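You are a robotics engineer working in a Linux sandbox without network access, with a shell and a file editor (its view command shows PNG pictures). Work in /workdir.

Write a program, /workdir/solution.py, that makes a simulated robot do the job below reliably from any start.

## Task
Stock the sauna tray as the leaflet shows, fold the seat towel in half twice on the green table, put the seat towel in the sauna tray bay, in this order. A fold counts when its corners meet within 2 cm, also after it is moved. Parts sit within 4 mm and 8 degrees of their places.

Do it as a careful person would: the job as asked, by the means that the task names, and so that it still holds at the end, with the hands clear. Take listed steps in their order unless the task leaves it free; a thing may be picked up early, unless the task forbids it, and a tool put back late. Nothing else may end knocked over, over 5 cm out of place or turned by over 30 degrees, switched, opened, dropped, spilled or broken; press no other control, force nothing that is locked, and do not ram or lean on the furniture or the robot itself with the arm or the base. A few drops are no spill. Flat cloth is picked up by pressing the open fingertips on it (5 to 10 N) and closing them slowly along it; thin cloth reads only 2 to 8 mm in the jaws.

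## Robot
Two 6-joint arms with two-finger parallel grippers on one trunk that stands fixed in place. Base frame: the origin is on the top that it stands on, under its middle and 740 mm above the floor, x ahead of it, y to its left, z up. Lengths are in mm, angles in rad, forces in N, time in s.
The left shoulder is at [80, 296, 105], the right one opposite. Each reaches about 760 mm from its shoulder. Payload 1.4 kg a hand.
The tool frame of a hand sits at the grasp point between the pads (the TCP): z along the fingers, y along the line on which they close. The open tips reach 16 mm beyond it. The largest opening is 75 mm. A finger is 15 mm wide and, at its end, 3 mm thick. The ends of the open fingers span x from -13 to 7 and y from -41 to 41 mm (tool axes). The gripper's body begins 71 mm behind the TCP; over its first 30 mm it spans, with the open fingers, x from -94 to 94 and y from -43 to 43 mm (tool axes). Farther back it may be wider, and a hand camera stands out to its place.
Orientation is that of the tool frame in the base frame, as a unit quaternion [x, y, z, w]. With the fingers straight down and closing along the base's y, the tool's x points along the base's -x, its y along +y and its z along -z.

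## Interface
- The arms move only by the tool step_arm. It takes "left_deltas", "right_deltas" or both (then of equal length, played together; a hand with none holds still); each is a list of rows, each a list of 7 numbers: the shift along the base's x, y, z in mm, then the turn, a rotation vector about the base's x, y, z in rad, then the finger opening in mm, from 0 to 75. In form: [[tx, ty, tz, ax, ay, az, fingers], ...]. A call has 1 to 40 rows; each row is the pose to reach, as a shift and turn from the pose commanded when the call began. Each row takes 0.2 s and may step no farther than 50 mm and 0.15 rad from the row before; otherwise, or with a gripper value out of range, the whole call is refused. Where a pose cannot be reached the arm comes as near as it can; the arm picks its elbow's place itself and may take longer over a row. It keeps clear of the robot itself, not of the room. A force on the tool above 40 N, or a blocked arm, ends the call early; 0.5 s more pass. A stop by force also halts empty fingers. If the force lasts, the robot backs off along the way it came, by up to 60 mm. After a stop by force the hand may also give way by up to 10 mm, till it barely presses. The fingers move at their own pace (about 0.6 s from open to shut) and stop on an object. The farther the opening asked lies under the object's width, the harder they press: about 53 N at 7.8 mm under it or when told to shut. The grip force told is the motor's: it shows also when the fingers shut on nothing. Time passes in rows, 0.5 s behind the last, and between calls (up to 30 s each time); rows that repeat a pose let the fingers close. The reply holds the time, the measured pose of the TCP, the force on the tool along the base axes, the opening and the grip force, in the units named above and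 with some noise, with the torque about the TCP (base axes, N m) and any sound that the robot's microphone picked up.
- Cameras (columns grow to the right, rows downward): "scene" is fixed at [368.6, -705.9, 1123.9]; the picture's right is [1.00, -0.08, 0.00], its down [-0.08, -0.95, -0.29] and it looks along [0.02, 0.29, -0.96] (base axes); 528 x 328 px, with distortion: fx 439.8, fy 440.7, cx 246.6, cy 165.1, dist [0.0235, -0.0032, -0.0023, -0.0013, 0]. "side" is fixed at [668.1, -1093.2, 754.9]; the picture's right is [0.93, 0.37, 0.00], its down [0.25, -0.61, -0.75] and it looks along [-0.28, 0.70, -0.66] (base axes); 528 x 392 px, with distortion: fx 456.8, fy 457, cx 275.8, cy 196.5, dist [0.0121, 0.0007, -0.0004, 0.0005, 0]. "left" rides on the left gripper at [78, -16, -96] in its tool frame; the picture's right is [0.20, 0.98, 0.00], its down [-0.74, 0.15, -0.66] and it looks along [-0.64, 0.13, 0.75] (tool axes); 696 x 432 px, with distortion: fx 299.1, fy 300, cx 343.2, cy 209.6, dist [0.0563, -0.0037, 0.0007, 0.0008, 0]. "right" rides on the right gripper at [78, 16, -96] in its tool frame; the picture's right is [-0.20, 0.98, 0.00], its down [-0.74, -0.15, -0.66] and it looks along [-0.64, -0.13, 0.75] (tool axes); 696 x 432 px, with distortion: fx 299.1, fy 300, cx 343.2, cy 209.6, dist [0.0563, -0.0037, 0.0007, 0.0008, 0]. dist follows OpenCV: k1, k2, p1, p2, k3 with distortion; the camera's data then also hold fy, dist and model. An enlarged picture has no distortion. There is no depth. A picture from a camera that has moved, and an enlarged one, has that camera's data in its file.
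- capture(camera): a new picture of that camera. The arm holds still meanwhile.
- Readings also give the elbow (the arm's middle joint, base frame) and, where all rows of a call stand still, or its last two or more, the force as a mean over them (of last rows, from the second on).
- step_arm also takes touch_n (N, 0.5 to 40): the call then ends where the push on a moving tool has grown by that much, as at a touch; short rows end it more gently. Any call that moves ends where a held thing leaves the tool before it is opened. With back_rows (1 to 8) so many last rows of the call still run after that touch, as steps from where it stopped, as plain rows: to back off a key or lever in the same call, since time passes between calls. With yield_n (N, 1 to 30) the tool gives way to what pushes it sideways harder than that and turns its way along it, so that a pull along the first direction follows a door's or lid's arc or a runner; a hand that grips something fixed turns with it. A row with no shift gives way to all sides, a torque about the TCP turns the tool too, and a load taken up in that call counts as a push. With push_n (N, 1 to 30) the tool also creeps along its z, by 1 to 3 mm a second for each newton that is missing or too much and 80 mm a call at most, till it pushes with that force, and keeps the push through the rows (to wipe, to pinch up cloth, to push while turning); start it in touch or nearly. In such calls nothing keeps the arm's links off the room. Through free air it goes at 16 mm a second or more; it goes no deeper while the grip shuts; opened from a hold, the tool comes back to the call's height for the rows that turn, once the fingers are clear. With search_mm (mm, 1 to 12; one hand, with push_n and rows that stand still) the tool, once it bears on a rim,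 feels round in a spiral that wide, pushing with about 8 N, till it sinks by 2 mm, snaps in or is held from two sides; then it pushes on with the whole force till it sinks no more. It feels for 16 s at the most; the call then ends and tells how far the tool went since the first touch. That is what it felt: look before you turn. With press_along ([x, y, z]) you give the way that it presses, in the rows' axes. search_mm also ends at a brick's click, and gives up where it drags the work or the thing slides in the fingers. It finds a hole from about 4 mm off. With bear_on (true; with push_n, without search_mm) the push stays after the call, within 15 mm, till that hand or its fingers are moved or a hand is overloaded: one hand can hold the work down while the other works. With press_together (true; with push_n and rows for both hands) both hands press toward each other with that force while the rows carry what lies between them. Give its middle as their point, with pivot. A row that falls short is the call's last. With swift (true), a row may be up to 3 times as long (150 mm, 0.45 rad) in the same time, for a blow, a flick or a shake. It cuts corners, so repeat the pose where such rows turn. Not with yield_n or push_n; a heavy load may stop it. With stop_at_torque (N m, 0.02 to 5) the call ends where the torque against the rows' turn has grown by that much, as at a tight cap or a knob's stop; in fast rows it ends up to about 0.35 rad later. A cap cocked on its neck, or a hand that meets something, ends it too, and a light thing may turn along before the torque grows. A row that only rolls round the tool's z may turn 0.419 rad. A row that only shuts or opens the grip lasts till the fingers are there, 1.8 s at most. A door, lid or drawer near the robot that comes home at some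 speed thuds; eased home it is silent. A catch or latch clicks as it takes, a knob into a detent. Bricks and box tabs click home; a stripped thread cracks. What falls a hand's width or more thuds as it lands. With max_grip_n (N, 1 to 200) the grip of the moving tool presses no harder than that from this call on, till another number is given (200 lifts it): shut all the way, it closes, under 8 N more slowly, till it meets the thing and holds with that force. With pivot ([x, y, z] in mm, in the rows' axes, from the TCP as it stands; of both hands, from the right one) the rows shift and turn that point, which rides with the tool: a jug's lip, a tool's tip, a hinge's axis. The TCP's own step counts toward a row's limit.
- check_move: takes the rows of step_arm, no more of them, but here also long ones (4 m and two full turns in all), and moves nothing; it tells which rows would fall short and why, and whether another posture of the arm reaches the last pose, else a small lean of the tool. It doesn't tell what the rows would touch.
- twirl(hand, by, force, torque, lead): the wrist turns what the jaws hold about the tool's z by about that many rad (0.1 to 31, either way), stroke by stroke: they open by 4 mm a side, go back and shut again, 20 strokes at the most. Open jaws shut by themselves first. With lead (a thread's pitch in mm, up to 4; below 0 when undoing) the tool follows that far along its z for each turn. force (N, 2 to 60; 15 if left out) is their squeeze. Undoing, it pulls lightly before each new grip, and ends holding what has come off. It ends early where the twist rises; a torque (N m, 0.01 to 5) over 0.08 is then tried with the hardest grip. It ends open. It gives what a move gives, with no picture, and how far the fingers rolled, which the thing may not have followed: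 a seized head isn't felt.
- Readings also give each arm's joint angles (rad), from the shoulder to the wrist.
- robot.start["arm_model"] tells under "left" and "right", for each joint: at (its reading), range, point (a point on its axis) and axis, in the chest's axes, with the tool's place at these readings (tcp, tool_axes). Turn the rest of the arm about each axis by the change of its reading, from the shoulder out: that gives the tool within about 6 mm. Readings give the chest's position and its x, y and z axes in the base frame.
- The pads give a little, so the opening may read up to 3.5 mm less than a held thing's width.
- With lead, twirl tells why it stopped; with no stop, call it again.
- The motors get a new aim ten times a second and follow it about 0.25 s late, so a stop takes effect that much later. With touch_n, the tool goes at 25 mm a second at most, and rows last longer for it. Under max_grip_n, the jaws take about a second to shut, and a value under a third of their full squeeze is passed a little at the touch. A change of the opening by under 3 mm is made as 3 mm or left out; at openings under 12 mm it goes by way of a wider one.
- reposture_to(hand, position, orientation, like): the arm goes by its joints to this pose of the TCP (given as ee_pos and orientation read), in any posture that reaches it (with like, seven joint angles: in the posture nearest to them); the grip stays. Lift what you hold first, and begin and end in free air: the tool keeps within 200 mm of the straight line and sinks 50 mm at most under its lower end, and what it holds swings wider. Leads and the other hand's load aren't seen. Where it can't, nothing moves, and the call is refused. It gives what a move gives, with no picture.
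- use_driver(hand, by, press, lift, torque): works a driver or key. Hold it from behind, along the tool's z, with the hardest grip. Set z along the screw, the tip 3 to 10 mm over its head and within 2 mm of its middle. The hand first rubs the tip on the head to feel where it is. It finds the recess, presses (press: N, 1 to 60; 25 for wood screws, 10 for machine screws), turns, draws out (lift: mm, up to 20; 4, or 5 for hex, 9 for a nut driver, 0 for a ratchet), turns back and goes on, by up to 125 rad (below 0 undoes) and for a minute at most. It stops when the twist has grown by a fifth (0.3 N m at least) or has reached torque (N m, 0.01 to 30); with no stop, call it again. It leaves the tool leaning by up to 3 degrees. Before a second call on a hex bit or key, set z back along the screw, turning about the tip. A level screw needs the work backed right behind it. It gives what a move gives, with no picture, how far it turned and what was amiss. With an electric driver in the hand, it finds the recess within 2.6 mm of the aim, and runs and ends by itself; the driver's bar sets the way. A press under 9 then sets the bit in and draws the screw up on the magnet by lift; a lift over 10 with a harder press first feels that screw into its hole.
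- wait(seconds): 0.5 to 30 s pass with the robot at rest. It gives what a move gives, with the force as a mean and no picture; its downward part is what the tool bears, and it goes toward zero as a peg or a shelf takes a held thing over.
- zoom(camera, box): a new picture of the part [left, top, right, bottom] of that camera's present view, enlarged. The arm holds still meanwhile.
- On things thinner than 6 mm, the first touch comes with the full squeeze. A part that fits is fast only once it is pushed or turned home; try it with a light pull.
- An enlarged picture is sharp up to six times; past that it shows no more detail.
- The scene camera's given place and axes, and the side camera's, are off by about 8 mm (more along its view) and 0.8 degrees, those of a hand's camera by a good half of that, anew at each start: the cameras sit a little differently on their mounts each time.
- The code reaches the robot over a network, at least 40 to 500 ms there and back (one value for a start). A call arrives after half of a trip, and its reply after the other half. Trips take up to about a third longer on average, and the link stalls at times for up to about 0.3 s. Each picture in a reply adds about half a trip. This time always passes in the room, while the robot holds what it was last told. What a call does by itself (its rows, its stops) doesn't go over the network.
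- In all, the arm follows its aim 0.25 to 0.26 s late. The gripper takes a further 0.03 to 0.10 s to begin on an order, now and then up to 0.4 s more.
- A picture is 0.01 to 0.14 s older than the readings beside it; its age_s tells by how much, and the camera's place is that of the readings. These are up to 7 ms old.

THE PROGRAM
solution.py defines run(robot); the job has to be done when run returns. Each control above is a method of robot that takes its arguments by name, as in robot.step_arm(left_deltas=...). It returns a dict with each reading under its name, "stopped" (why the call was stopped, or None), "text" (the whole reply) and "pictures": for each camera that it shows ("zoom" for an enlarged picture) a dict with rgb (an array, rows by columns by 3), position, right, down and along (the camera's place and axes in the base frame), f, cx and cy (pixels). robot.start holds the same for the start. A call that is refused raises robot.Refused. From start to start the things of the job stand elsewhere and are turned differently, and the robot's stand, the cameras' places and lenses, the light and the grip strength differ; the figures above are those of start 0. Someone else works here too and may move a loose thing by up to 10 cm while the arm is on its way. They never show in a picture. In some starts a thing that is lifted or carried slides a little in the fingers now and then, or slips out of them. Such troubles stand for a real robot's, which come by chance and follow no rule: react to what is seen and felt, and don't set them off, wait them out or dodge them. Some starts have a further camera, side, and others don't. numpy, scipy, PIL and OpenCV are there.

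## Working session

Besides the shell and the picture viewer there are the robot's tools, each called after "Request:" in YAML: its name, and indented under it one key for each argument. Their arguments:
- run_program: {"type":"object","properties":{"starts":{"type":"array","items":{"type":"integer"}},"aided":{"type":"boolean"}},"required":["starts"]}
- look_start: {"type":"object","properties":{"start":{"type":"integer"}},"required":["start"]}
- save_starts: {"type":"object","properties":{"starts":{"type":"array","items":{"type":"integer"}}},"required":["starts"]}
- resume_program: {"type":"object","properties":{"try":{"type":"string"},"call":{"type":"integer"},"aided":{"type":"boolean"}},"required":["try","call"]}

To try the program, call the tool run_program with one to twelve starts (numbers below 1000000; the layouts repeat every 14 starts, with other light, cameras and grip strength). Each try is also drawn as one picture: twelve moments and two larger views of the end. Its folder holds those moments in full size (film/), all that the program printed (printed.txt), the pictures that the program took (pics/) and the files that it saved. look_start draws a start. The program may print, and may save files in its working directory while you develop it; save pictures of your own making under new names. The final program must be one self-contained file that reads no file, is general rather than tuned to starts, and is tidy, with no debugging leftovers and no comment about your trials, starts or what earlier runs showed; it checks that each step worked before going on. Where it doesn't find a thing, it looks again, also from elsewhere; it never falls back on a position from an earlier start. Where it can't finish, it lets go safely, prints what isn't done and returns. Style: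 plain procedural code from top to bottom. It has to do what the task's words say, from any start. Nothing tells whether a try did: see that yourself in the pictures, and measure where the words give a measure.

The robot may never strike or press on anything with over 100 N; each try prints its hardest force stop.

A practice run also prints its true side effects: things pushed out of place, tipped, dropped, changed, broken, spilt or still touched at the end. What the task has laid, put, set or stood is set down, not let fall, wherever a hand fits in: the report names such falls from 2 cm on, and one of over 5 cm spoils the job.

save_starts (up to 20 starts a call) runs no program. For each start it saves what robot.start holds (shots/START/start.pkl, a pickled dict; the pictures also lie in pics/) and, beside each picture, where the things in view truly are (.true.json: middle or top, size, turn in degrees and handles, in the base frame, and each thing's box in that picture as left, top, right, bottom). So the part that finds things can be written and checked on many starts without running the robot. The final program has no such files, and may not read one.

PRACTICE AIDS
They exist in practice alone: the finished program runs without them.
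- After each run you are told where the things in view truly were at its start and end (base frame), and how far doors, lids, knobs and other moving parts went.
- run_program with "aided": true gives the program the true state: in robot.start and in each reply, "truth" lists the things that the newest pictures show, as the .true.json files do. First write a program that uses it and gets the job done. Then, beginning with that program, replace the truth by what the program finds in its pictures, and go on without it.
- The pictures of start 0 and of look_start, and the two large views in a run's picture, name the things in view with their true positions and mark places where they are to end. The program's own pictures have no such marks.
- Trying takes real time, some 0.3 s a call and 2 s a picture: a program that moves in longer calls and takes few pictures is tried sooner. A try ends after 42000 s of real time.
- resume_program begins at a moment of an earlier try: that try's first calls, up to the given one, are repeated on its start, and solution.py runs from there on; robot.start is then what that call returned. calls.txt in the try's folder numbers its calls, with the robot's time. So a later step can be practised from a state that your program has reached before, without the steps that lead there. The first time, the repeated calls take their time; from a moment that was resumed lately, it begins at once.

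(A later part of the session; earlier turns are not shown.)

View /workdir/tmp/m.png

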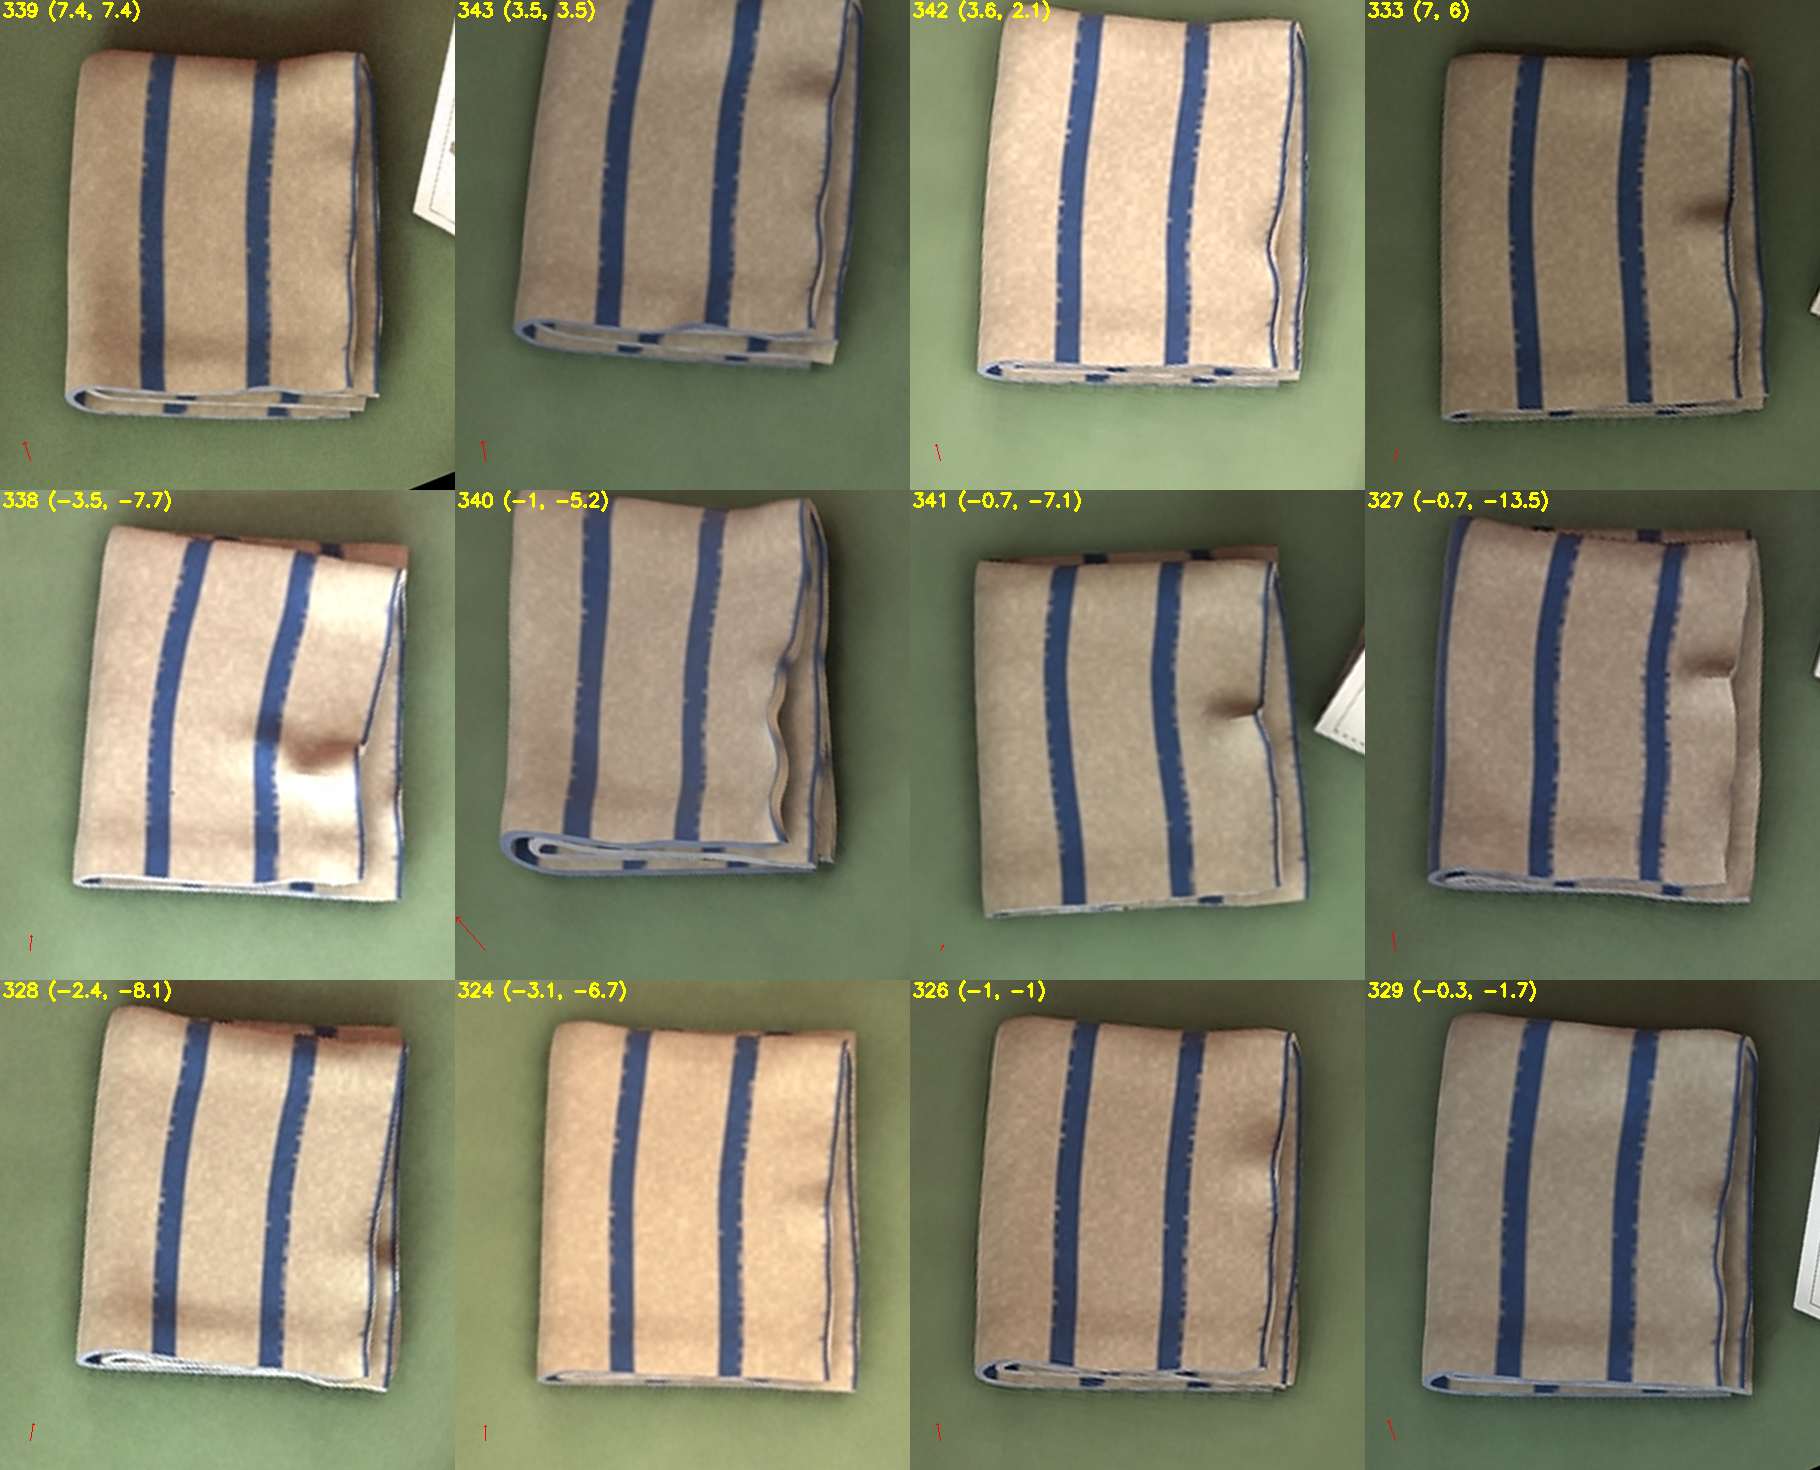

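```bash
cd /workdir && cmp solution.py dev/final_105.py && echo same; wc -l solution.py; cat dev/src/95_folding.py; nproc
```

```text
same
2743 solution.py


# ---------------------------------------------------------------- folding the towel

MIRROR_X, MIRROR_Y = np.diag([-1.0, 1, 1, 1]), np.diag([1.0, -1, 1, 1])
PACKET = TOWEL_SIDES / 2
# Round the second fold, the inner layer gains twice this on the outer one; the first fold shares that out to both its ends.
GAIN = 12.5


def take_edge(job, corners, yaws):
    """Pinch a corner with each hand in turn, at headings that are given in the edge's frame, and better the corners by the closer looks.

    On a short edge the left hand leans back to make room. Gives the edge's frame and the grips in it.
    """
    ahead = heading(edge_frame(corners)[:3, 0])
    plans = {"left": take_tip(job, "left", corners["left"], ahead + yaws["left"])}
    if span(corners) < 250:
        draw(job, {"left": [shift(0, 0, 5) @ turning("left", plans["left"].grip, 0.25, 0.5)]}, 10)
    plans["right"] = take_tip(job, "right", corners["right"], ahead + yaws["right"], corners["right"].layers)
    corners.update({hand: plan.tip for hand, plan in plans.items()})
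    frame = edge_frame(corners)
    return frame, {hand: inv(frame) @ plan.grip for hand, plan in plans.items()}


def widened(grips, more):
    return {hand: shift(0, -SIDE[hand] * more / 2, 0) @ grip for hand, grip in grips.items()}


def move_edge(job, grips, frames, step=22):
    draw(job, {hand: frames @ grip for hand, grip in grips.items()}, step)


def sight_corners(job, frame, corners):
    """Better the corners at the frame's near end by what each hand's own camera sees."""
    for hand in SIDE:
        with suppress(Trouble):
            corner = corners_of(towel_outline(job, [look(job, hand)]), frame, -1)[hand]
            if corner.square or corner.merit > (corners[hand].merit if hand in corners else -0.3):
                corners[hand] = corner


def turning(hand, grip, share, tilt):
    """The grip turned a share of the way to facing the other hand, and tipped by tilt or more, both about the fingertips."""
    tips, tilt = grip @ shift(0, 0, TIP_LENGTH), np.maximum(tilt + np.arcsin(grip[2, 0]), 0)
    yaw = share * (SIDE[hand] * np.pi / 2 - heading(-grip[:3, 0]))
    return shift(*tips[:3, 3]) @ turn(2, yaw) @ shift(*-tips[:3, 3]) @ tips @ turn(1, -tilt) @ shift(0, 0, -TIP_LENGTH)


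def first_fold(job, corners):
    """Hang the towel by its short edge, lay its lower half across the bench, and bring the edge back over it."""
    picked, grips = take_edge(job, corners, {"left": -2.5, "right": -1.4})
    grips = widened({**grips, "left": turning("left", grips["left"], 0, 0.2)}, 4)
    start, lower = job.bench @ shift(PACKET[0] - 15, 16, 0) @ turn(2, np.pi / 2 - 0.06), {}
    move_edge(job, grips, picked @ shift([20, 40, 30], 0, [90, 220, 400]))
    move_edge(job, grips, blend(picked @ shift(30, 0, 400), start @ shift(-110, -40, 400), 3)[1:], 16)
    move_edge(job, grips, start @ shift([-80, 40, 210], [-35, 0, 0], [360, 335, 190]), 16)
    sight_corners(job, start, lower)
    move_edge(job, grips, start @ shift([60], 0, [80]), 16)
    sight_corners(job, start, lower)
    if len(lower) < 2 or abs(span(lower) - TOWEL_SIDES[0]) > 22:
        raise Trouble("the towel's lower corners do not lie flat")
    grips = widened({**grips, "left": turning("left", grips["left"], 0, 0.35)}, np.clip(span(lower) - span(corners) - 2, -16, 6))
    end = edge_frame(lower) @ shift(-2, -GAIN, 3 * TOWEL_THICKNESS) @ turn(2, -0.016)
    move_edge(job, grips, end @ shift([30, 0], 0, [30, 13]), 10)
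    move_edge(job, grips, end[None], 5)
    let_down(job, {hand: start[:3, :3] @ [1, SIDE[hand], 0] for hand in SIDE})


def swayed(grip, angle):
    return grip @ shift(0, 0, TIP_LENGTH) @ turn(0, angle) @ shift(0, 0, -TIP_LENGTH)


def stroke_out(job, hand, outward):
    """Open the fingers outward, and stroke the packet's upturned edge flat with the inner one, as far as there is room."""
    lengths = np.linspace(5, 55, 11)
    openings, drops = np.interp(lengths, [0, 20, 35, 55], [4, 44, 44, 26]), np.interp(lengths, [20, 30], [0, -6])
    path = within_reach(job, hand, shift(*np.outer(outward[:2], lengths), drops) @ tool_now(job, hand))
    count = max(np.cumprod(own_clearance(job, hand, path, 40, solids_but(job))[0] > 3).sum(), 3)
    play(job, {hand: path[:count]}, {hand: openings[:count]})
    glide(job, {hand: [shift(0, 0, 50) @ tool_now(job, hand)]}, 14)


def lower_corner(job, end):
    """A frame that stands about at the strip's far right corner, shifted to where the right hand's camera sees that."""
    view = look(job, "right")
    points = apply(inv(end), unproject(view, np.argwhere(towel_mask(job, view)[0])[:, ::-1], 1.6 * TOWEL_THICKNESS))[:, :2]
    points = points[norm(points, axis=1) < 40]
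    return end @ shift(*points[(points @ [1, -0.5]).argmax()], 0)


def second_fold(job, near, far):
    """Turn the near half of the strip over onto the far half; the hands turn with the corners, to their own mirror image.

    The right hand's fingers close along the strip, so that its two layers go round the fold without slack.
    Both hands draw the fold taut, towards the lower corner as the right one's camera sees it; that one lets go last.
    """
    picked, grips = take_edge(job, near, {"left": -2.45, "right": np.pi / 2})
    grips, beside = widened(grips, -6), shift(-4, span(near) / 2 + 2, 0)
    end = shift(*far["right"].point[:2], 0) @ turn(2, heading(far["right"].point - near["right"].point))
    arc = np.array([[0.28, 0.66, 1], [0, 0, 0], [0.24, 0.62, 0.77]])
    turned = {"left": turning("left", grips["left"], np.array([0.35, 0.65, 1]), np.array([0.5, 0.55, 0.6])),
              "right": swayed(grips["right"], [-0.1, -0.25, -0.25])}
    rising = {hand: shift(*arc * (PACKET[0] - grip[0, 3])) @ turned[hand] for hand, grip in grips.items()}
    draw(job, {hand: [*picked @ poses, end @ beside @ MIRROR_X @ poses[1] @ MIRROR_Y] for hand, poses in rising.items()}, 16)
    grips = {"left": shift(0, 2, 0) @ turning("left", grips["left"], 0, 0.38), "right": turned["right"][-1]}
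    grips = {hand: MIRROR_X @ grip @ MIRROR_Y for hand, grip in grips.items()}
    move_edge(job, grips, end @ beside @ shift([-58, -36], 0, [70, 54]), 14)
    for stops in (shift([-15, -6], 0, [46, 30]), shift([-2], 0, 23)):
        end = lower_corner(job, end)
        move_edge(job, grips, end @ beside @ stops, 5)
    let_down(job, {"left": end[:3, :3] @ [-1, -1, 0]})
    end = lower_corner(job, end)
    move_edge(job, {"right": grips["right"]}, end @ beside @ shift([-1], 0, 23), 4)
    stroke_out(job, "right", end[:3, 0])


def inspect_fold(job):
    """The near and far corners of the folded towel, if they make a rectangle of the right size."""
    for edge in towel_outlines(job, 2 * job.folds):
        near, far = corners_of(edge, job.bench, -1), corners_of(edge, job.bench, 1)
        sides = np.array([[norm(far[hand].point - near[hand].point) for hand in SIDE], [span(near), span(far)]])
        if abs(sides.T - TOWEL_SIDES / [job.folds, 2]).max() < 24:
            ahead = turn(2, heading(far["right"].point - near["right"].point))[:3, :3]
            for hand, side in SIDE.items():
                near[hand].inward, far[hand].inward = unit(grid([1, -1], [side], [0])) @ ahead.T
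            return near, far
    job.folds = 0
    raise Trouble("the fold is not even")


def fold_towel(job):
    """Make the folds that the towel still lacks. Gives the corner at which its own corners meet."""
    if job.folds == 0:
        first_fold(job, spread(job))
        job.folds = 1
    if job.folds == 1:
        second_fold(job, *inspect_fold(job))
        job.folds = 2
    return inspect_fold(job)[1]["right"]


def check_bay(job):
    """See that the towel covers as much of the bay as it should when folded, and leaves the walls free."""
    view = look(job, "scene", around(TRAY, job.tray, 40))
    cloth = np.float32(view.colour[..., 1] - view.colour[..., 0] > -0.42)
    floor = grid(*np.outer(BAY_SIZE, np.linspace(-0.49, 0.49, 40)), [20]) + [*BAY_MIDDLE, 0]
    rim = edge_rectangle(*BAY_MIDDLE, TRAY_SIZE[2], *np.add(BAY_SIZE, 4), 5)[:, :3]
    covered = sample(cloth, project(view, apply(job.tray, floor))).mean()
    overhung = sample(cv2.erode(cloth, np.ones((7, 7))), project(view, apply(job.tray, rim[rim[:, 1] > -50]))).mean()
    if not 0.8 < covered * np.prod(BAY_SIZE) / PACKET.prod() < 1.5 or overhung > 0.15:
        raise Trouble("the towel does not lie squarely in the bay")


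def pat(job, hand):
    """Press flat the corner that a hand has just let down."""
    above = tool_now(job, hand)
    press_down(job, hand, shift(0, 0, -62) @ above, 14)
    glide(job, {hand: [above]})


def stow(job, corner):
    """Scoop up the corner where the folded towel's layers end, and draw it over the bay's wall to its opposite corner."""
    check_tray(job)
    plan = take_tip(job, "right", corner, heading(corner.inward) - 0.75 * np.pi, 4)
    picked = shift(*plan.tip.point[:2], 0) @ turn(2, heading(plan.tip.inward) - 0.75 * np.pi)
    place = job.tray @ shift(*BAY_MIDDLE + PACKET * [0.5, -0.5] - [14, 2], TRAY_FLOOR)
    grip = inv(picked) @ plan.grip
    move_edge(job, {"right": grip}, picked @ shift([0], -10, 30), 8)
    grip = tool_at((grip @ shift(0, 0, TIP_LENGTH))[:3, 3] * [1, 1, 0], heading(-grip[:3, 0]), STOW_TILT) @ shift(0, 0, -TIP_LENGTH)
    move_edge(job, {"right": grip}, np.array([picked @ shift(40, -40, 110), *place @ shift([-150, -50], [160, 48], [130, 70])]), 14)
    move_edge(job, {"right": grip}, place @ shift([0], 0, 4 * TOWEL_THICKNESS), 8)
    let_down(job, {"right": place[:3, 1]})
    pat(job, "right")
    park(job, "right")
    check_bay(job)
2
```

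```bash
cd /workdir/dev; cat t194.py; echo ------; cat t193.py; echo -----; cat t192.py | head -80; ls -d src_* ; grep -h "widened(grips, -\|shift(0, [0-9-]*, 0) @ turning" src_*/95_folding.py; ls /workdir; ls -t | head -30
```

```text
import sys,glob,os,cv2,json,numpy as np
sys.path.insert(0,'/workdir/dev')
from mock2 import load
from mont import mont
globals().update(load())
num=lambda f:int(os.path.basename(f).split('_')[0])
def V(f,green=None): return make_view(dict(json.load(open(f[:-3]+'json')),rgb=cv2.imread(f)[:,:,::-1].copy()),green)
UV={322:(-3.1,-3.9),323:(-.3,-3.2),324:(-3.1,-6.7),325:(1.4,-5),326:(-1,-1),327:(-.7,-13.5),328:(-2.4,-8.1),329:(-.3,-1.7),338:(-3.5,-7.7),339:(7.4,7.4),340:(-1,-5.2),341:(-.7,-7.1),342:(3.6,2.1),343:(3.5,3.5),333:(7,6)}
ims=[]
for run in sys.argv[1:]:
    fs=sorted(glob.glob('/workdir/runs/%s/pics/*.png'%run),key=num)
    R=[f for f in fs if f.endswith('right.png')]
    z=[f for f in fs if f.endswith('zoom.png') and num(f)>num(R[-2])][0]
    v=V(z); c=unproject(v,v.size/2,12)
    fr=shift(*c)@turn(2,-0.4)@shift(-125,135,0)@np.diag([.55,-.55,1,1])
    H=v.lens@(inv(v.pose)@fr)[:3,[0,1,3]]
    im=cv2.warpPerspective(cv2.imread(z),H,(455,490),flags=cv2.WARP_INVERSE_MAP|cv2.INTER_CUBIC)
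    up=apply(inv(fr),unproject(v,project(v,c[None]+[0,0,20]),12))[0,:2]-apply(inv(fr),c[None])[0,:2]
    cv2.arrowedLine(im,(30,460),tuple(np.int32([30,460]+up)),(0,0,255),1)
    cv2.putText(im,run[-3:]+' '+str(UV.get(int(run[-3:]),'')),(2,16),0,0.6,(0,255,255),2); ims.append(im)
mont(ims,4,455,'/workdir/tmp/m.png')
------
import sys,glob,os,cv2,json,numpy as np
sys.path.insert(0,'/workdir/dev')
from mock2 import load
from mont import mont
globals().update(load())
ims=[]
for run in sys.argv[1:]:
    f=sorted(glob.glob('/workdir/runs/%s/pics/*_right.png'%run),key=lambda f:int(os.path.basename(f).split('_')[0]))[-1]
    v=make_view(dict(json.load(open(f[:-3]+'json')),rgb=cv2.imread(f)[:,:,::-1].copy()))
    m=(~v.bare)&(v.colour[...,0]+v.colour[...,1]>0.25); m[175:]=0; m[:,:270]=0; m[:,420:]=0
    m=cv2.morphologyEx(np.uint8(m),cv2.MORPH_OPEN,np.ones((3,3)))
    px=np.argwhere(m)[:,::-1]; c=px[(px@[-0.4,1]).argmax()]
    p=unproject(v,c,12); ray=unit(p-v.pose[:3,3]); 
    x0,y0=c[0]-50,max(c[1]-100,0)
    im=cv2.resize(np.uint8(v.rgb[y0:y0+120,x0:x0+160,::-1]),None,fx=3,fy=3,interpolation=cv2.INTER_CUBIC)
    q=(project(v,np.array([p+[0,0,-12],p+[0,0,12]]))-[x0,y0])*3-[60,0]
    cv2.arrowedLine(im,tuple(np.int32(q[0])),tuple(np.int32(q[1])),(0,0,255),1)
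    s=3*v.lens[0,0]/norm(p-v.pose[:3,3])*10; cv2.line(im,(10,345),(10+int(s),345),(255,255,255),2)
    cv2.putText(im,run[-3:],(2,16),0,0.6,(0,255,255),2); ims.append(im)
mont(ims,4,480,'/workdir/tmp/m.png')
-----
import sys,glob,os,cv2,numpy as np
sys.path.insert(0,'/workdir/dev')
from mont import mont
ims=[]
for run in sys.argv[1:]:
    fs=sorted(glob.glob('/workdir/runs/%s/pics/*_right.png'%run),key=lambda f:int(os.path.basename(f).split('_')[0]))[-5:]
    for f in fs:
        im=cv2.imread(f)[0:330,130:570].copy(); cv2.putText(im,run[-3:]+' '+os.path.basename(f)[:-10],(2,14),0,0.5,(0,255,255),1); ims.append(im)
mont(ims,5,400,'/workdir/tmp/m.png')
src_070
src_077
src_083
src_084
src_085
src_086
src_087
src_088
src_089
src_101
src_103
src_105
    grips, beside = widened(grips, -6), shift(-5, span(near) / 2 - 9, 0)
    grips, beside = widened(grips, -6), shift(-5, span(near) / 2 - 9, 0)
    grips, beside = widened(grips, -6), shift(-5, span(near) / 2 - 9, 0)
    grips = {"left": shift(0, 5, 0) @ turning("left", grips["left"], 0, 0.38), "right": turned["right"][-1]}
    grips, beside = widened(grips, -6), shift(-5, span(near) / 2 - 2, 0)
    grips = {"left": shift(0, 1, 0) @ turning("left", grips["left"], 0, 0.38), "right": turned["right"][-1]}
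    grips, beside = widened(grips, -6), shift(-5, span(near) / 2 - 3, 0)
    grips = {"left": shift(0, 1, 0) @ turning("left", grips["left"], 0, 0.38), "right": turned["right"][-1]}
    grips, beside = widened(grips, -6), shift(-5, span(near) / 2 - 3, 0)
    grips = {"left": shift(0, 1, 0) @ turning("left", grips["left"], 0, 0.38), "right": turned["right"][-1]}
    grips, beside = widened(grips, -6), shift(-5, span(near) / 2 - 3, 0)
    grips = {"left": shift(0, 1, 0) @ turning("left", grips["left"], 0, 0.38), "right": turned["right"][-1]}
    grips, beside = widened(grips, -6), shift(-5, span(near) / 2 - 2, 0)
    grips = {"left": shift(0, 3, 0) @ turning("left", grips["left"], 0, 0.38), "right": turned["right"][-1]}
    grips, beside = widened(grips, -6), shift(-3, span(near) / 2 + 3, 0)
    grips = {"left": shift(0, 2, 0) @ turning("left", grips["left"], 0, 0.38), "right": turned["right"][-1]}
    grips, beside = widened(grips, -6), shift(-4, span(near) / 2 + 2, 0)
    grips = {"left": shift(0, 2, 0) @ turning("left", grips["left"], 0, 0.38), "right": turned["right"][-1]}
dev
pics
runs
shots
solution.py
start0
tmp
t194.py
t193.py
t192.py
src_105
final_105.py
t191.py
t190.py
t184.py
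t183.py
t182.py
mock2.py
src_103
final_103.py
src
t181.py
t180.py
y6.py
spread.py
src_101
final_101.py
t173.py
y5.py
y4.py
y3.py
t176.py
t175.py
y2.py
t174.py
hooks.py
y1.py
```

```bash
cd /workdir/dev; grep -n "^def " src/*.py | awk -F'def ' '{print $1 $2}' | sed 's/src\///' | cut -c1-110 | grep -E "^(8|9)" ; sed -n '/^def let_down/,/^def /p;/^def draw/,/^def /p' src/*.py
```

```text
80_stocking.py:10:share_in_sight(view, thing, pose):
80_stocking.py:14:find_propped(job, view, name):
80_stocking.py:30:sight(job, view, name):
80_stocking.py:47:park(job, hand):
80_stocking.py:52:face(job, hand, point, near, far):
80_stocking.py:63:forget(job, name):
80_stocking.py:67:check_parts(job, camera):
80_stocking.py:80:check_tray(job):
80_stocking.py:89:search(job, name):
80_stocking.py:110:look_over(job, name):
80_stocking.py:125:note_feet(job):
80_stocking.py:135:load_pose(job):
80_stocking.py:139:tool_for(job, pose):
80_stocking.py:144:slid(job):
80_stocking.py:149:agreement(view, part, pose, doubt, reach):
80_stocking.py:155:see_load(job):
80_stocking.py:178:lower(job, hand, *goals, step=3.5):
80_stocking.py:183:lift(job, height, step=12):
80_stocking.py:187:stand_off(job, plan, opening):
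80_stocking.py:197:take(job, plan):
80_stocking.py:229:let_go(job, opening):
80_stocking.py:241:nudge(job, name):
80_stocking.py:251:make_room(job, name):
80_stocking.py:260:carry(job, goal):
80_stocking.py:275:land(job, start, depth):
80_stocking.py:281:set_down(job, rest):
80_stocking.py:290:see_tray(job):
80_stocking.py:302:tipped(part, side, stages):
80_stocking.py:313:roomiest_sides(job, seated):
80_stocking.py:323:tip_in(job, seat, side):
80_stocking.py:347:seat_merits(job, name, tray):
80_stocking.py:358:check_pocket(job, name):
80_stocking.py:376:insert(job, rest):
80_stocking.py:393:note_slip(job):
80_stocking.py:405:recover(job, name):
80_stocking.py:424:stock(job, name):
90_cloth.py:8:towel_outline(job, views, layers=1):
90_cloth.py:27:corner_at(edge, index):
90_cloth.py:47:farthest(edge, direction):
90_cloth.py:52:tips_of(edge):
90_cloth.py:71:within_reach(job, hand, poses, leans=np.arange(0, 1.8, 0.02)):
90_cloth.py:80:overlook(job, hand, points):
90_cloth.py:88:roomiest(job, xs, ys, yaws, stops, enough):
90_cloth.py:102:press_down(job, hand, pose, opening):
90_cloth.py:113:feel_table(job, hand, places):
90_cloth.py:128:prepare_desk(job):
90_cloth.py:142:place_frames(job):
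90_cloth.py:152:holds_cloth(job, hand, sheets=1):
90_cloth.py:156:glide(job, goals, step=22):
90_cloth.py:172:draw(job, goals, step=22):
90_cloth.py:179:sweep(job, ways, step=22):
90_cloth.py:184:plan_pinches(job, hand, tip, yaws, depth, further=0, pleat=0):
90_cloth.py:209:across(direction):
90_cloth.py:214:pinch(job, plan):
90_cloth.py:229:let_down(job, inwards):
90_cloth.py:240:release(job, hand):
90_cloth.py:252:towel_outlines(job, layers=1):
90_cloth.py:268:nearby_tip(job, hand, tip, layers):
90_cloth.py:280:closer_look(job, hand, tip, yaw):
90_cloth.py:292:feel_pleat(job, plan, depth):
90_cloth.py:301:take_tip(job, hand, tip, yaw, sheets=1, crumpled=False):
92_spreading.py:12:desk_place(job, hand):
92_spreading.py:16:half_span(job):
92_spreading.py:20:pull(job):
92_spreading.py:25:edge_frame(tips):
92_spreading.py:31:corners_of(edge, frame, end):
92_spreading.py:36:span(tips):
92_spreading.py:40:unlike_hem(edge, tips, first, second):
92_spreading.py:46:hoist_costs(job, places):
92_spreading.py:71:nearest_roll(poses, tool):
92_spreading.py:75:hoist(job, hands):
92_spreading.py:85:pinches_in_reach(job, hand, edge, tips):
92_spreading.py:98:best_together(job, lefts, rights):
92_spreading.py:112:choose_pinches(job, edge):
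92_spreading.py:131:stretch(job):
92_spreading.py:143:abreast(half, stops):
92_spreading.py:148:draw_out(job, hand):
92_spreading.py:158:take_end(job, hand, place):
92_spreading.py:171:find_hem(job, trusted):
92_spreading.py:195:lay_out(job, half):
92_spreading.py:205:lifting(job):
92_spreading.py:210:free_hands(job):
92_spreading.py:225:spread(job):
95_folding.py:11:take_edge(job, corners, yaws):
95_folding.py:26:widened(grips, more):
95_folding.py:30:move_edge(job, grips, frames, step=22):
95_folding.py:34:sight_corners(job, frame, corners):
95_folding.py:43:turning(hand, grip, share, tilt):
95_folding.py:50:first_fold(job, corners):
95_folding.py:70:swayed(grip, angle):
95_folding.py:74:stroke_out(job, hand, outward):
95_folding.py:84:lower_corner(job, end):
95_folding.py:92:second_fold(job, near, far):
95_folding.py:118:inspect_fold(job):
95_folding.py:132:fold_towel(job):
95_folding.py:143:check_bay(job):
95_folding.py:155:pat(job, hand):
95_folding.py:162:stow(job, corner):
99_run.py:5:prepare(job):
99_run.py:16:finish_towel(job):
99_run.py:22:persist(job, step, tries):
99_run.py:32:give_up(job, trouble):
99_run.py:44:run(robot):
def draw(job, goals, step=22):
    """Glide with the cloth in the fingers."""
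    glide(job, goals, step)
    if not all(holds_cloth(job, hand, job.arms[hand].sheets) for hand in goals):
        raise Trouble("the towel slipped out of the fingers")


def sweep(job, ways, step=22):
def let_down(job, inwards):
    """Open the fingers outward, clear of the lower layers, so that the corners fall flat; then lift the hands off."""
    openings, poses = np.linspace(14, 44, 4), {}
    for hand, inward in inwards.items():
        tool = tool_now(job, hand)
        way = -np.sign(inward @ tool[:3, 1]) * tool[:3, 1]
        poses[hand] = shift(*np.outer(way * [1, 1, -1] + [0, 0, 0.15], (openings - 4) / 2)) @ tool
    play(job, {hand: within_reach(job, hand, path) for hand, path in poses.items()}, dict.fromkeys(inwards, openings))
    glide(job, {hand: [shift(0, 0, 45) @ path[-1] @ shift(0, 0, -20)] for hand, path in poses.items()}, 14)


def release(job, hand):
def draw_out(job, hand):
    """Leave the towel to one hand, and lower it as it hangs, so that it trails across the desk towards the other."""
    side, other = SIDE[hand], OTHER[hand]
    set_fingers(job, other, [40] * 3)
    release(job, other)
    park(job, other)
    hoist(job, [hand])
    sweep(job, {hand: np.array([(x, 40 + side * y, z, -side * HANG_YAW, 0) for x, y, z in [(120, 155, 520), (145, 40, 460), (185, -310, 34)]])})


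def take_end(job, hand, place):
```

```bash
cd /workdir/dev; ls ../runs | tail -30; cat spread.py | head -60; cat t191.py | head -60; cat t190.py | head -50
```

```text
100_start230
100_start232
100_start234
100_start313
100_start321
101_start322
101_start323
101_start324
101_start325
101_start326
101_start327
101_start328
101_start329
102_start313
103_start330
103_start331
103_start332
103_start333
103_start334
103_start335
103_start336
103_start337
104_start334
104_start335
105_start338
105_start339
105_start340
105_start341
105_start342
105_start343
import numpy as np, itertools, sys, json
D={322:[[537,-585,22],[545,-585,15],[534,-577,9],[532,-578,30]],
323:[[546,-588,19],[545,-586,13],[538,-578,9],[532,-580,27]],
324:[[537,-587,19],[542,-584,14],[535,-576,9],[526,-578,27]],
325:[[542,-588,18],[541,-583,14],[536,-575,9],[530,-579,29]],
326:[[540,-584,21],[544,-585,12],[531,-578,9],[532,-579,32]],
327:[[541,-577,14],[531,-587,16],[526,-575,26],[536,-567,9]],
328:[[540,-587,19],[547,-581,15],[539,-575,9],[531,-577,27]],
329:[[542,-581,19],[543,-582,11],[532,-573,9],[530,-576,26]]}
for k,c in D.items():
    c=np.array(c,float)
    h=max(np.linalg.norm((a-b)[:2]) for a,b in itertools.combinations(c,2))
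    f=max(np.linalg.norm((a-b)) for a,b in itertools.combinations(c,2))
    m=np.linalg.norm(c-c.mean(0),axis=1).max()
    print(k, round(h,1), round(f,1), round(m,1))
import sys,time; sys.path.insert(0,'/workdir/dev')
from mock2 import *; from mont import mont
g=load(); globals().update(g)
run='104_start335'
job=pickle.load(open('/workdir/tmp/j335.pkl','rb')); r=job.robot=Mock(run)
shift_world(job, shift(502,-502,0)@turn(2,-np.pi/4)@inv(job.tray))
for n in list(PARTS)[:1]: job.stocked.append(n); job.poses[n]=pocket_pose(job,n)
name='nail brush'; part=PARTS[name]; del job.poses[name]
def show(p): return None if p is None else '%s up %s h %.0f'%(middle_of(part,p).round(0), p[2,:3].round(2), np.degrees(heading(p[:3,2])))
ims=[]
def draw(v,p):
    im=np.uint8(v.rgb[:,:,::-1]).copy()
    if p is not None:
        for u in project(v,apply(p,outline(v,part,p)[:,:3])): cv2.circle(im,tuple(np.int32(u+.5)),0,(0,0,255),-1)
    ims.append(im)
best=[]
for n in (132,133,134):
    r.seek(n); v=make_view(r.pic('zoom'),job.cameras['scene'].green); v.pose=job.scene_pose; v.scale=v.lens[0,0]/1150; v.bay=bay_pixels(v,job.tray)
    f=find_near(job,hide_parts(job,v),name,np.array([424,-257,20.]),24)
    if f: print('scene flat',show(f.pose),f.share,f.colour); best.append(f); draw(v,f.pose)
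first=max(best,key=merit).pose
fp=g['find_propped']
def fp2(*a):
    o=fp(*a); print('   propped',o and (show(o.pose),round(float(o.share),2),round(float(o.colour),2))); return o
g['find_propped']=fp2
lo=g['locate']
def lo2(v,t,*a):
    o=lo(v,t,*a)
    if t is part: print('      loc',show(o.pose),'%.2f %.2f'%(o.share,o.colour))
    return o
g['locate']=lo2
for pair in [(137,139),(171,174),(205,207)]:
    job.poses[name]=first
    for n in pair:
        r.seek(n); v=make_view(r.pic('right'),job.cameras['right'].green)
        v.hidden[330:]=1
        vv=hide_parts(job,v)
        t=locate(vv,TRAY,job.tray,doubt_about(job.tray,v.pose,6,0.04))
        if n==pair[0]: corr=inv(v.pose)@job.tray@inv(t.pose)@v.pose
        v.pose=v.pose@corr; v.bay=bay_pixels(v,job.tray)
        t0=time.time(); p=sight(job,v,name)
        print(n,round(t.share,2),show(p), p is not None and norm(around(part,p,0)-around(part,job.poses[name],0),axis=1).max().round(),round(time.time()-t0,1))
        draw(v,p)
        if p is not None: job.poses[name]=p
mont(ims[:12],3,660,'/workdir/tmp/m.png')
job.feet={name:np.array([399,-223,0.])}; note_feet(job); print('FEET',show(job.poses[name]),job.feet)
job.poses[name]=first; job.feet={name:np.array([399,-223,0.])}; note_feet(job); print('FEET',show(job.poses[name]))
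import sys,time; sys.path.insert(0,'/workdir/dev')
from mock2 import *; from mont import mont
g=load(); globals().update(g)
run='103_start335'
if not os.path.exists('/workdir/tmp/j335.pkl'):
    job=surveyed(g,run); r=job.robot; job.robot=None; pickle.dump(job,open('/workdir/tmp/j335.pkl','wb'))
job=pickle.load(open('/workdir/tmp/j335.pkl','rb')); r=job.robot=Mock(run)
shift_world(job, shift(502,-502,0)@turn(2,-np.pi/4)@inv(job.tray))
for n in list(PARTS)[:4]: job.stocked.append(n); job.poses[n]=pocket_pose(job,n)
name='tar bottle'; part=PARTS[name]; del job.poses[name]
def show(p): return None if p is None else (middle_of(part,p).round(0), np.degrees(np.arcsin(p[2,2])).round(0), np.degrees(heading(p[:3,2])).round(0))
r.seek(261); v=make_view(r.pic('zoom'),job.cameras['scene'].green); v.pose=job.scene_pose; v.scale=v.lens[0,0]/1150; v.bay=bay_pixels(v,job.tray)
f=find_near(job,v,name,np.array([600,-553,20.]),40); print('scene flat',show(f.pose),f.share,f.colour)
job.poses[name]=first=f.pose
o=find_propped(job,v,name); print('scene propped',show(o.pose),o.share,o.colour)
ims=[]
def draw(v,p):
    im=np.uint8(v.rgb[:,:,::-1]).copy()
    if p is not None:
        for u in project(v,apply(p,outline(v,part,p)[:,:3])): cv2.circle(im,tuple(np.int32(u+.5)),1,(0,255,0),-1)
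    ims.append(im)
draw(v,o.pose)
fp=g['find_propped']
def fp2(*a):
    o=fp(*a); print('   propped',o and (show(o.pose),round(o.share,2),round(o.colour,2))); return o
g['find_propped']=fp2
for pair in [(266,269),(296,299),(326,329),(390,393),(544,547),(574,576)]:
    job.poses[name]=first
    for n in pair:
        r.seek(n); v=make_view(r.pic('right'),job.cameras['right'].green)
        v.hidden[330:]=1
        vv=hide_parts(job,v)
        t=locate(vv,TRAY,job.tray,doubt_about(job.tray,v.pose,6,0.04))
        v.pose=job.tray@inv(t.pose)@v.pose; v.bay=bay_pixels(v,job.tray)
        t0=time.time(); p=sight(job,v,name)
        print(n,round(t.share,2),show(p), p is not None and norm(around(part,p,0)-around(part,job.poses[name],0),axis=1).max().round(),round(time.time()-t0,1))
        draw(v,p)
        if p is not None: job.poses[name]=p
mont(ims[:12],3,600,'/workdir/tmp/m.png')
```

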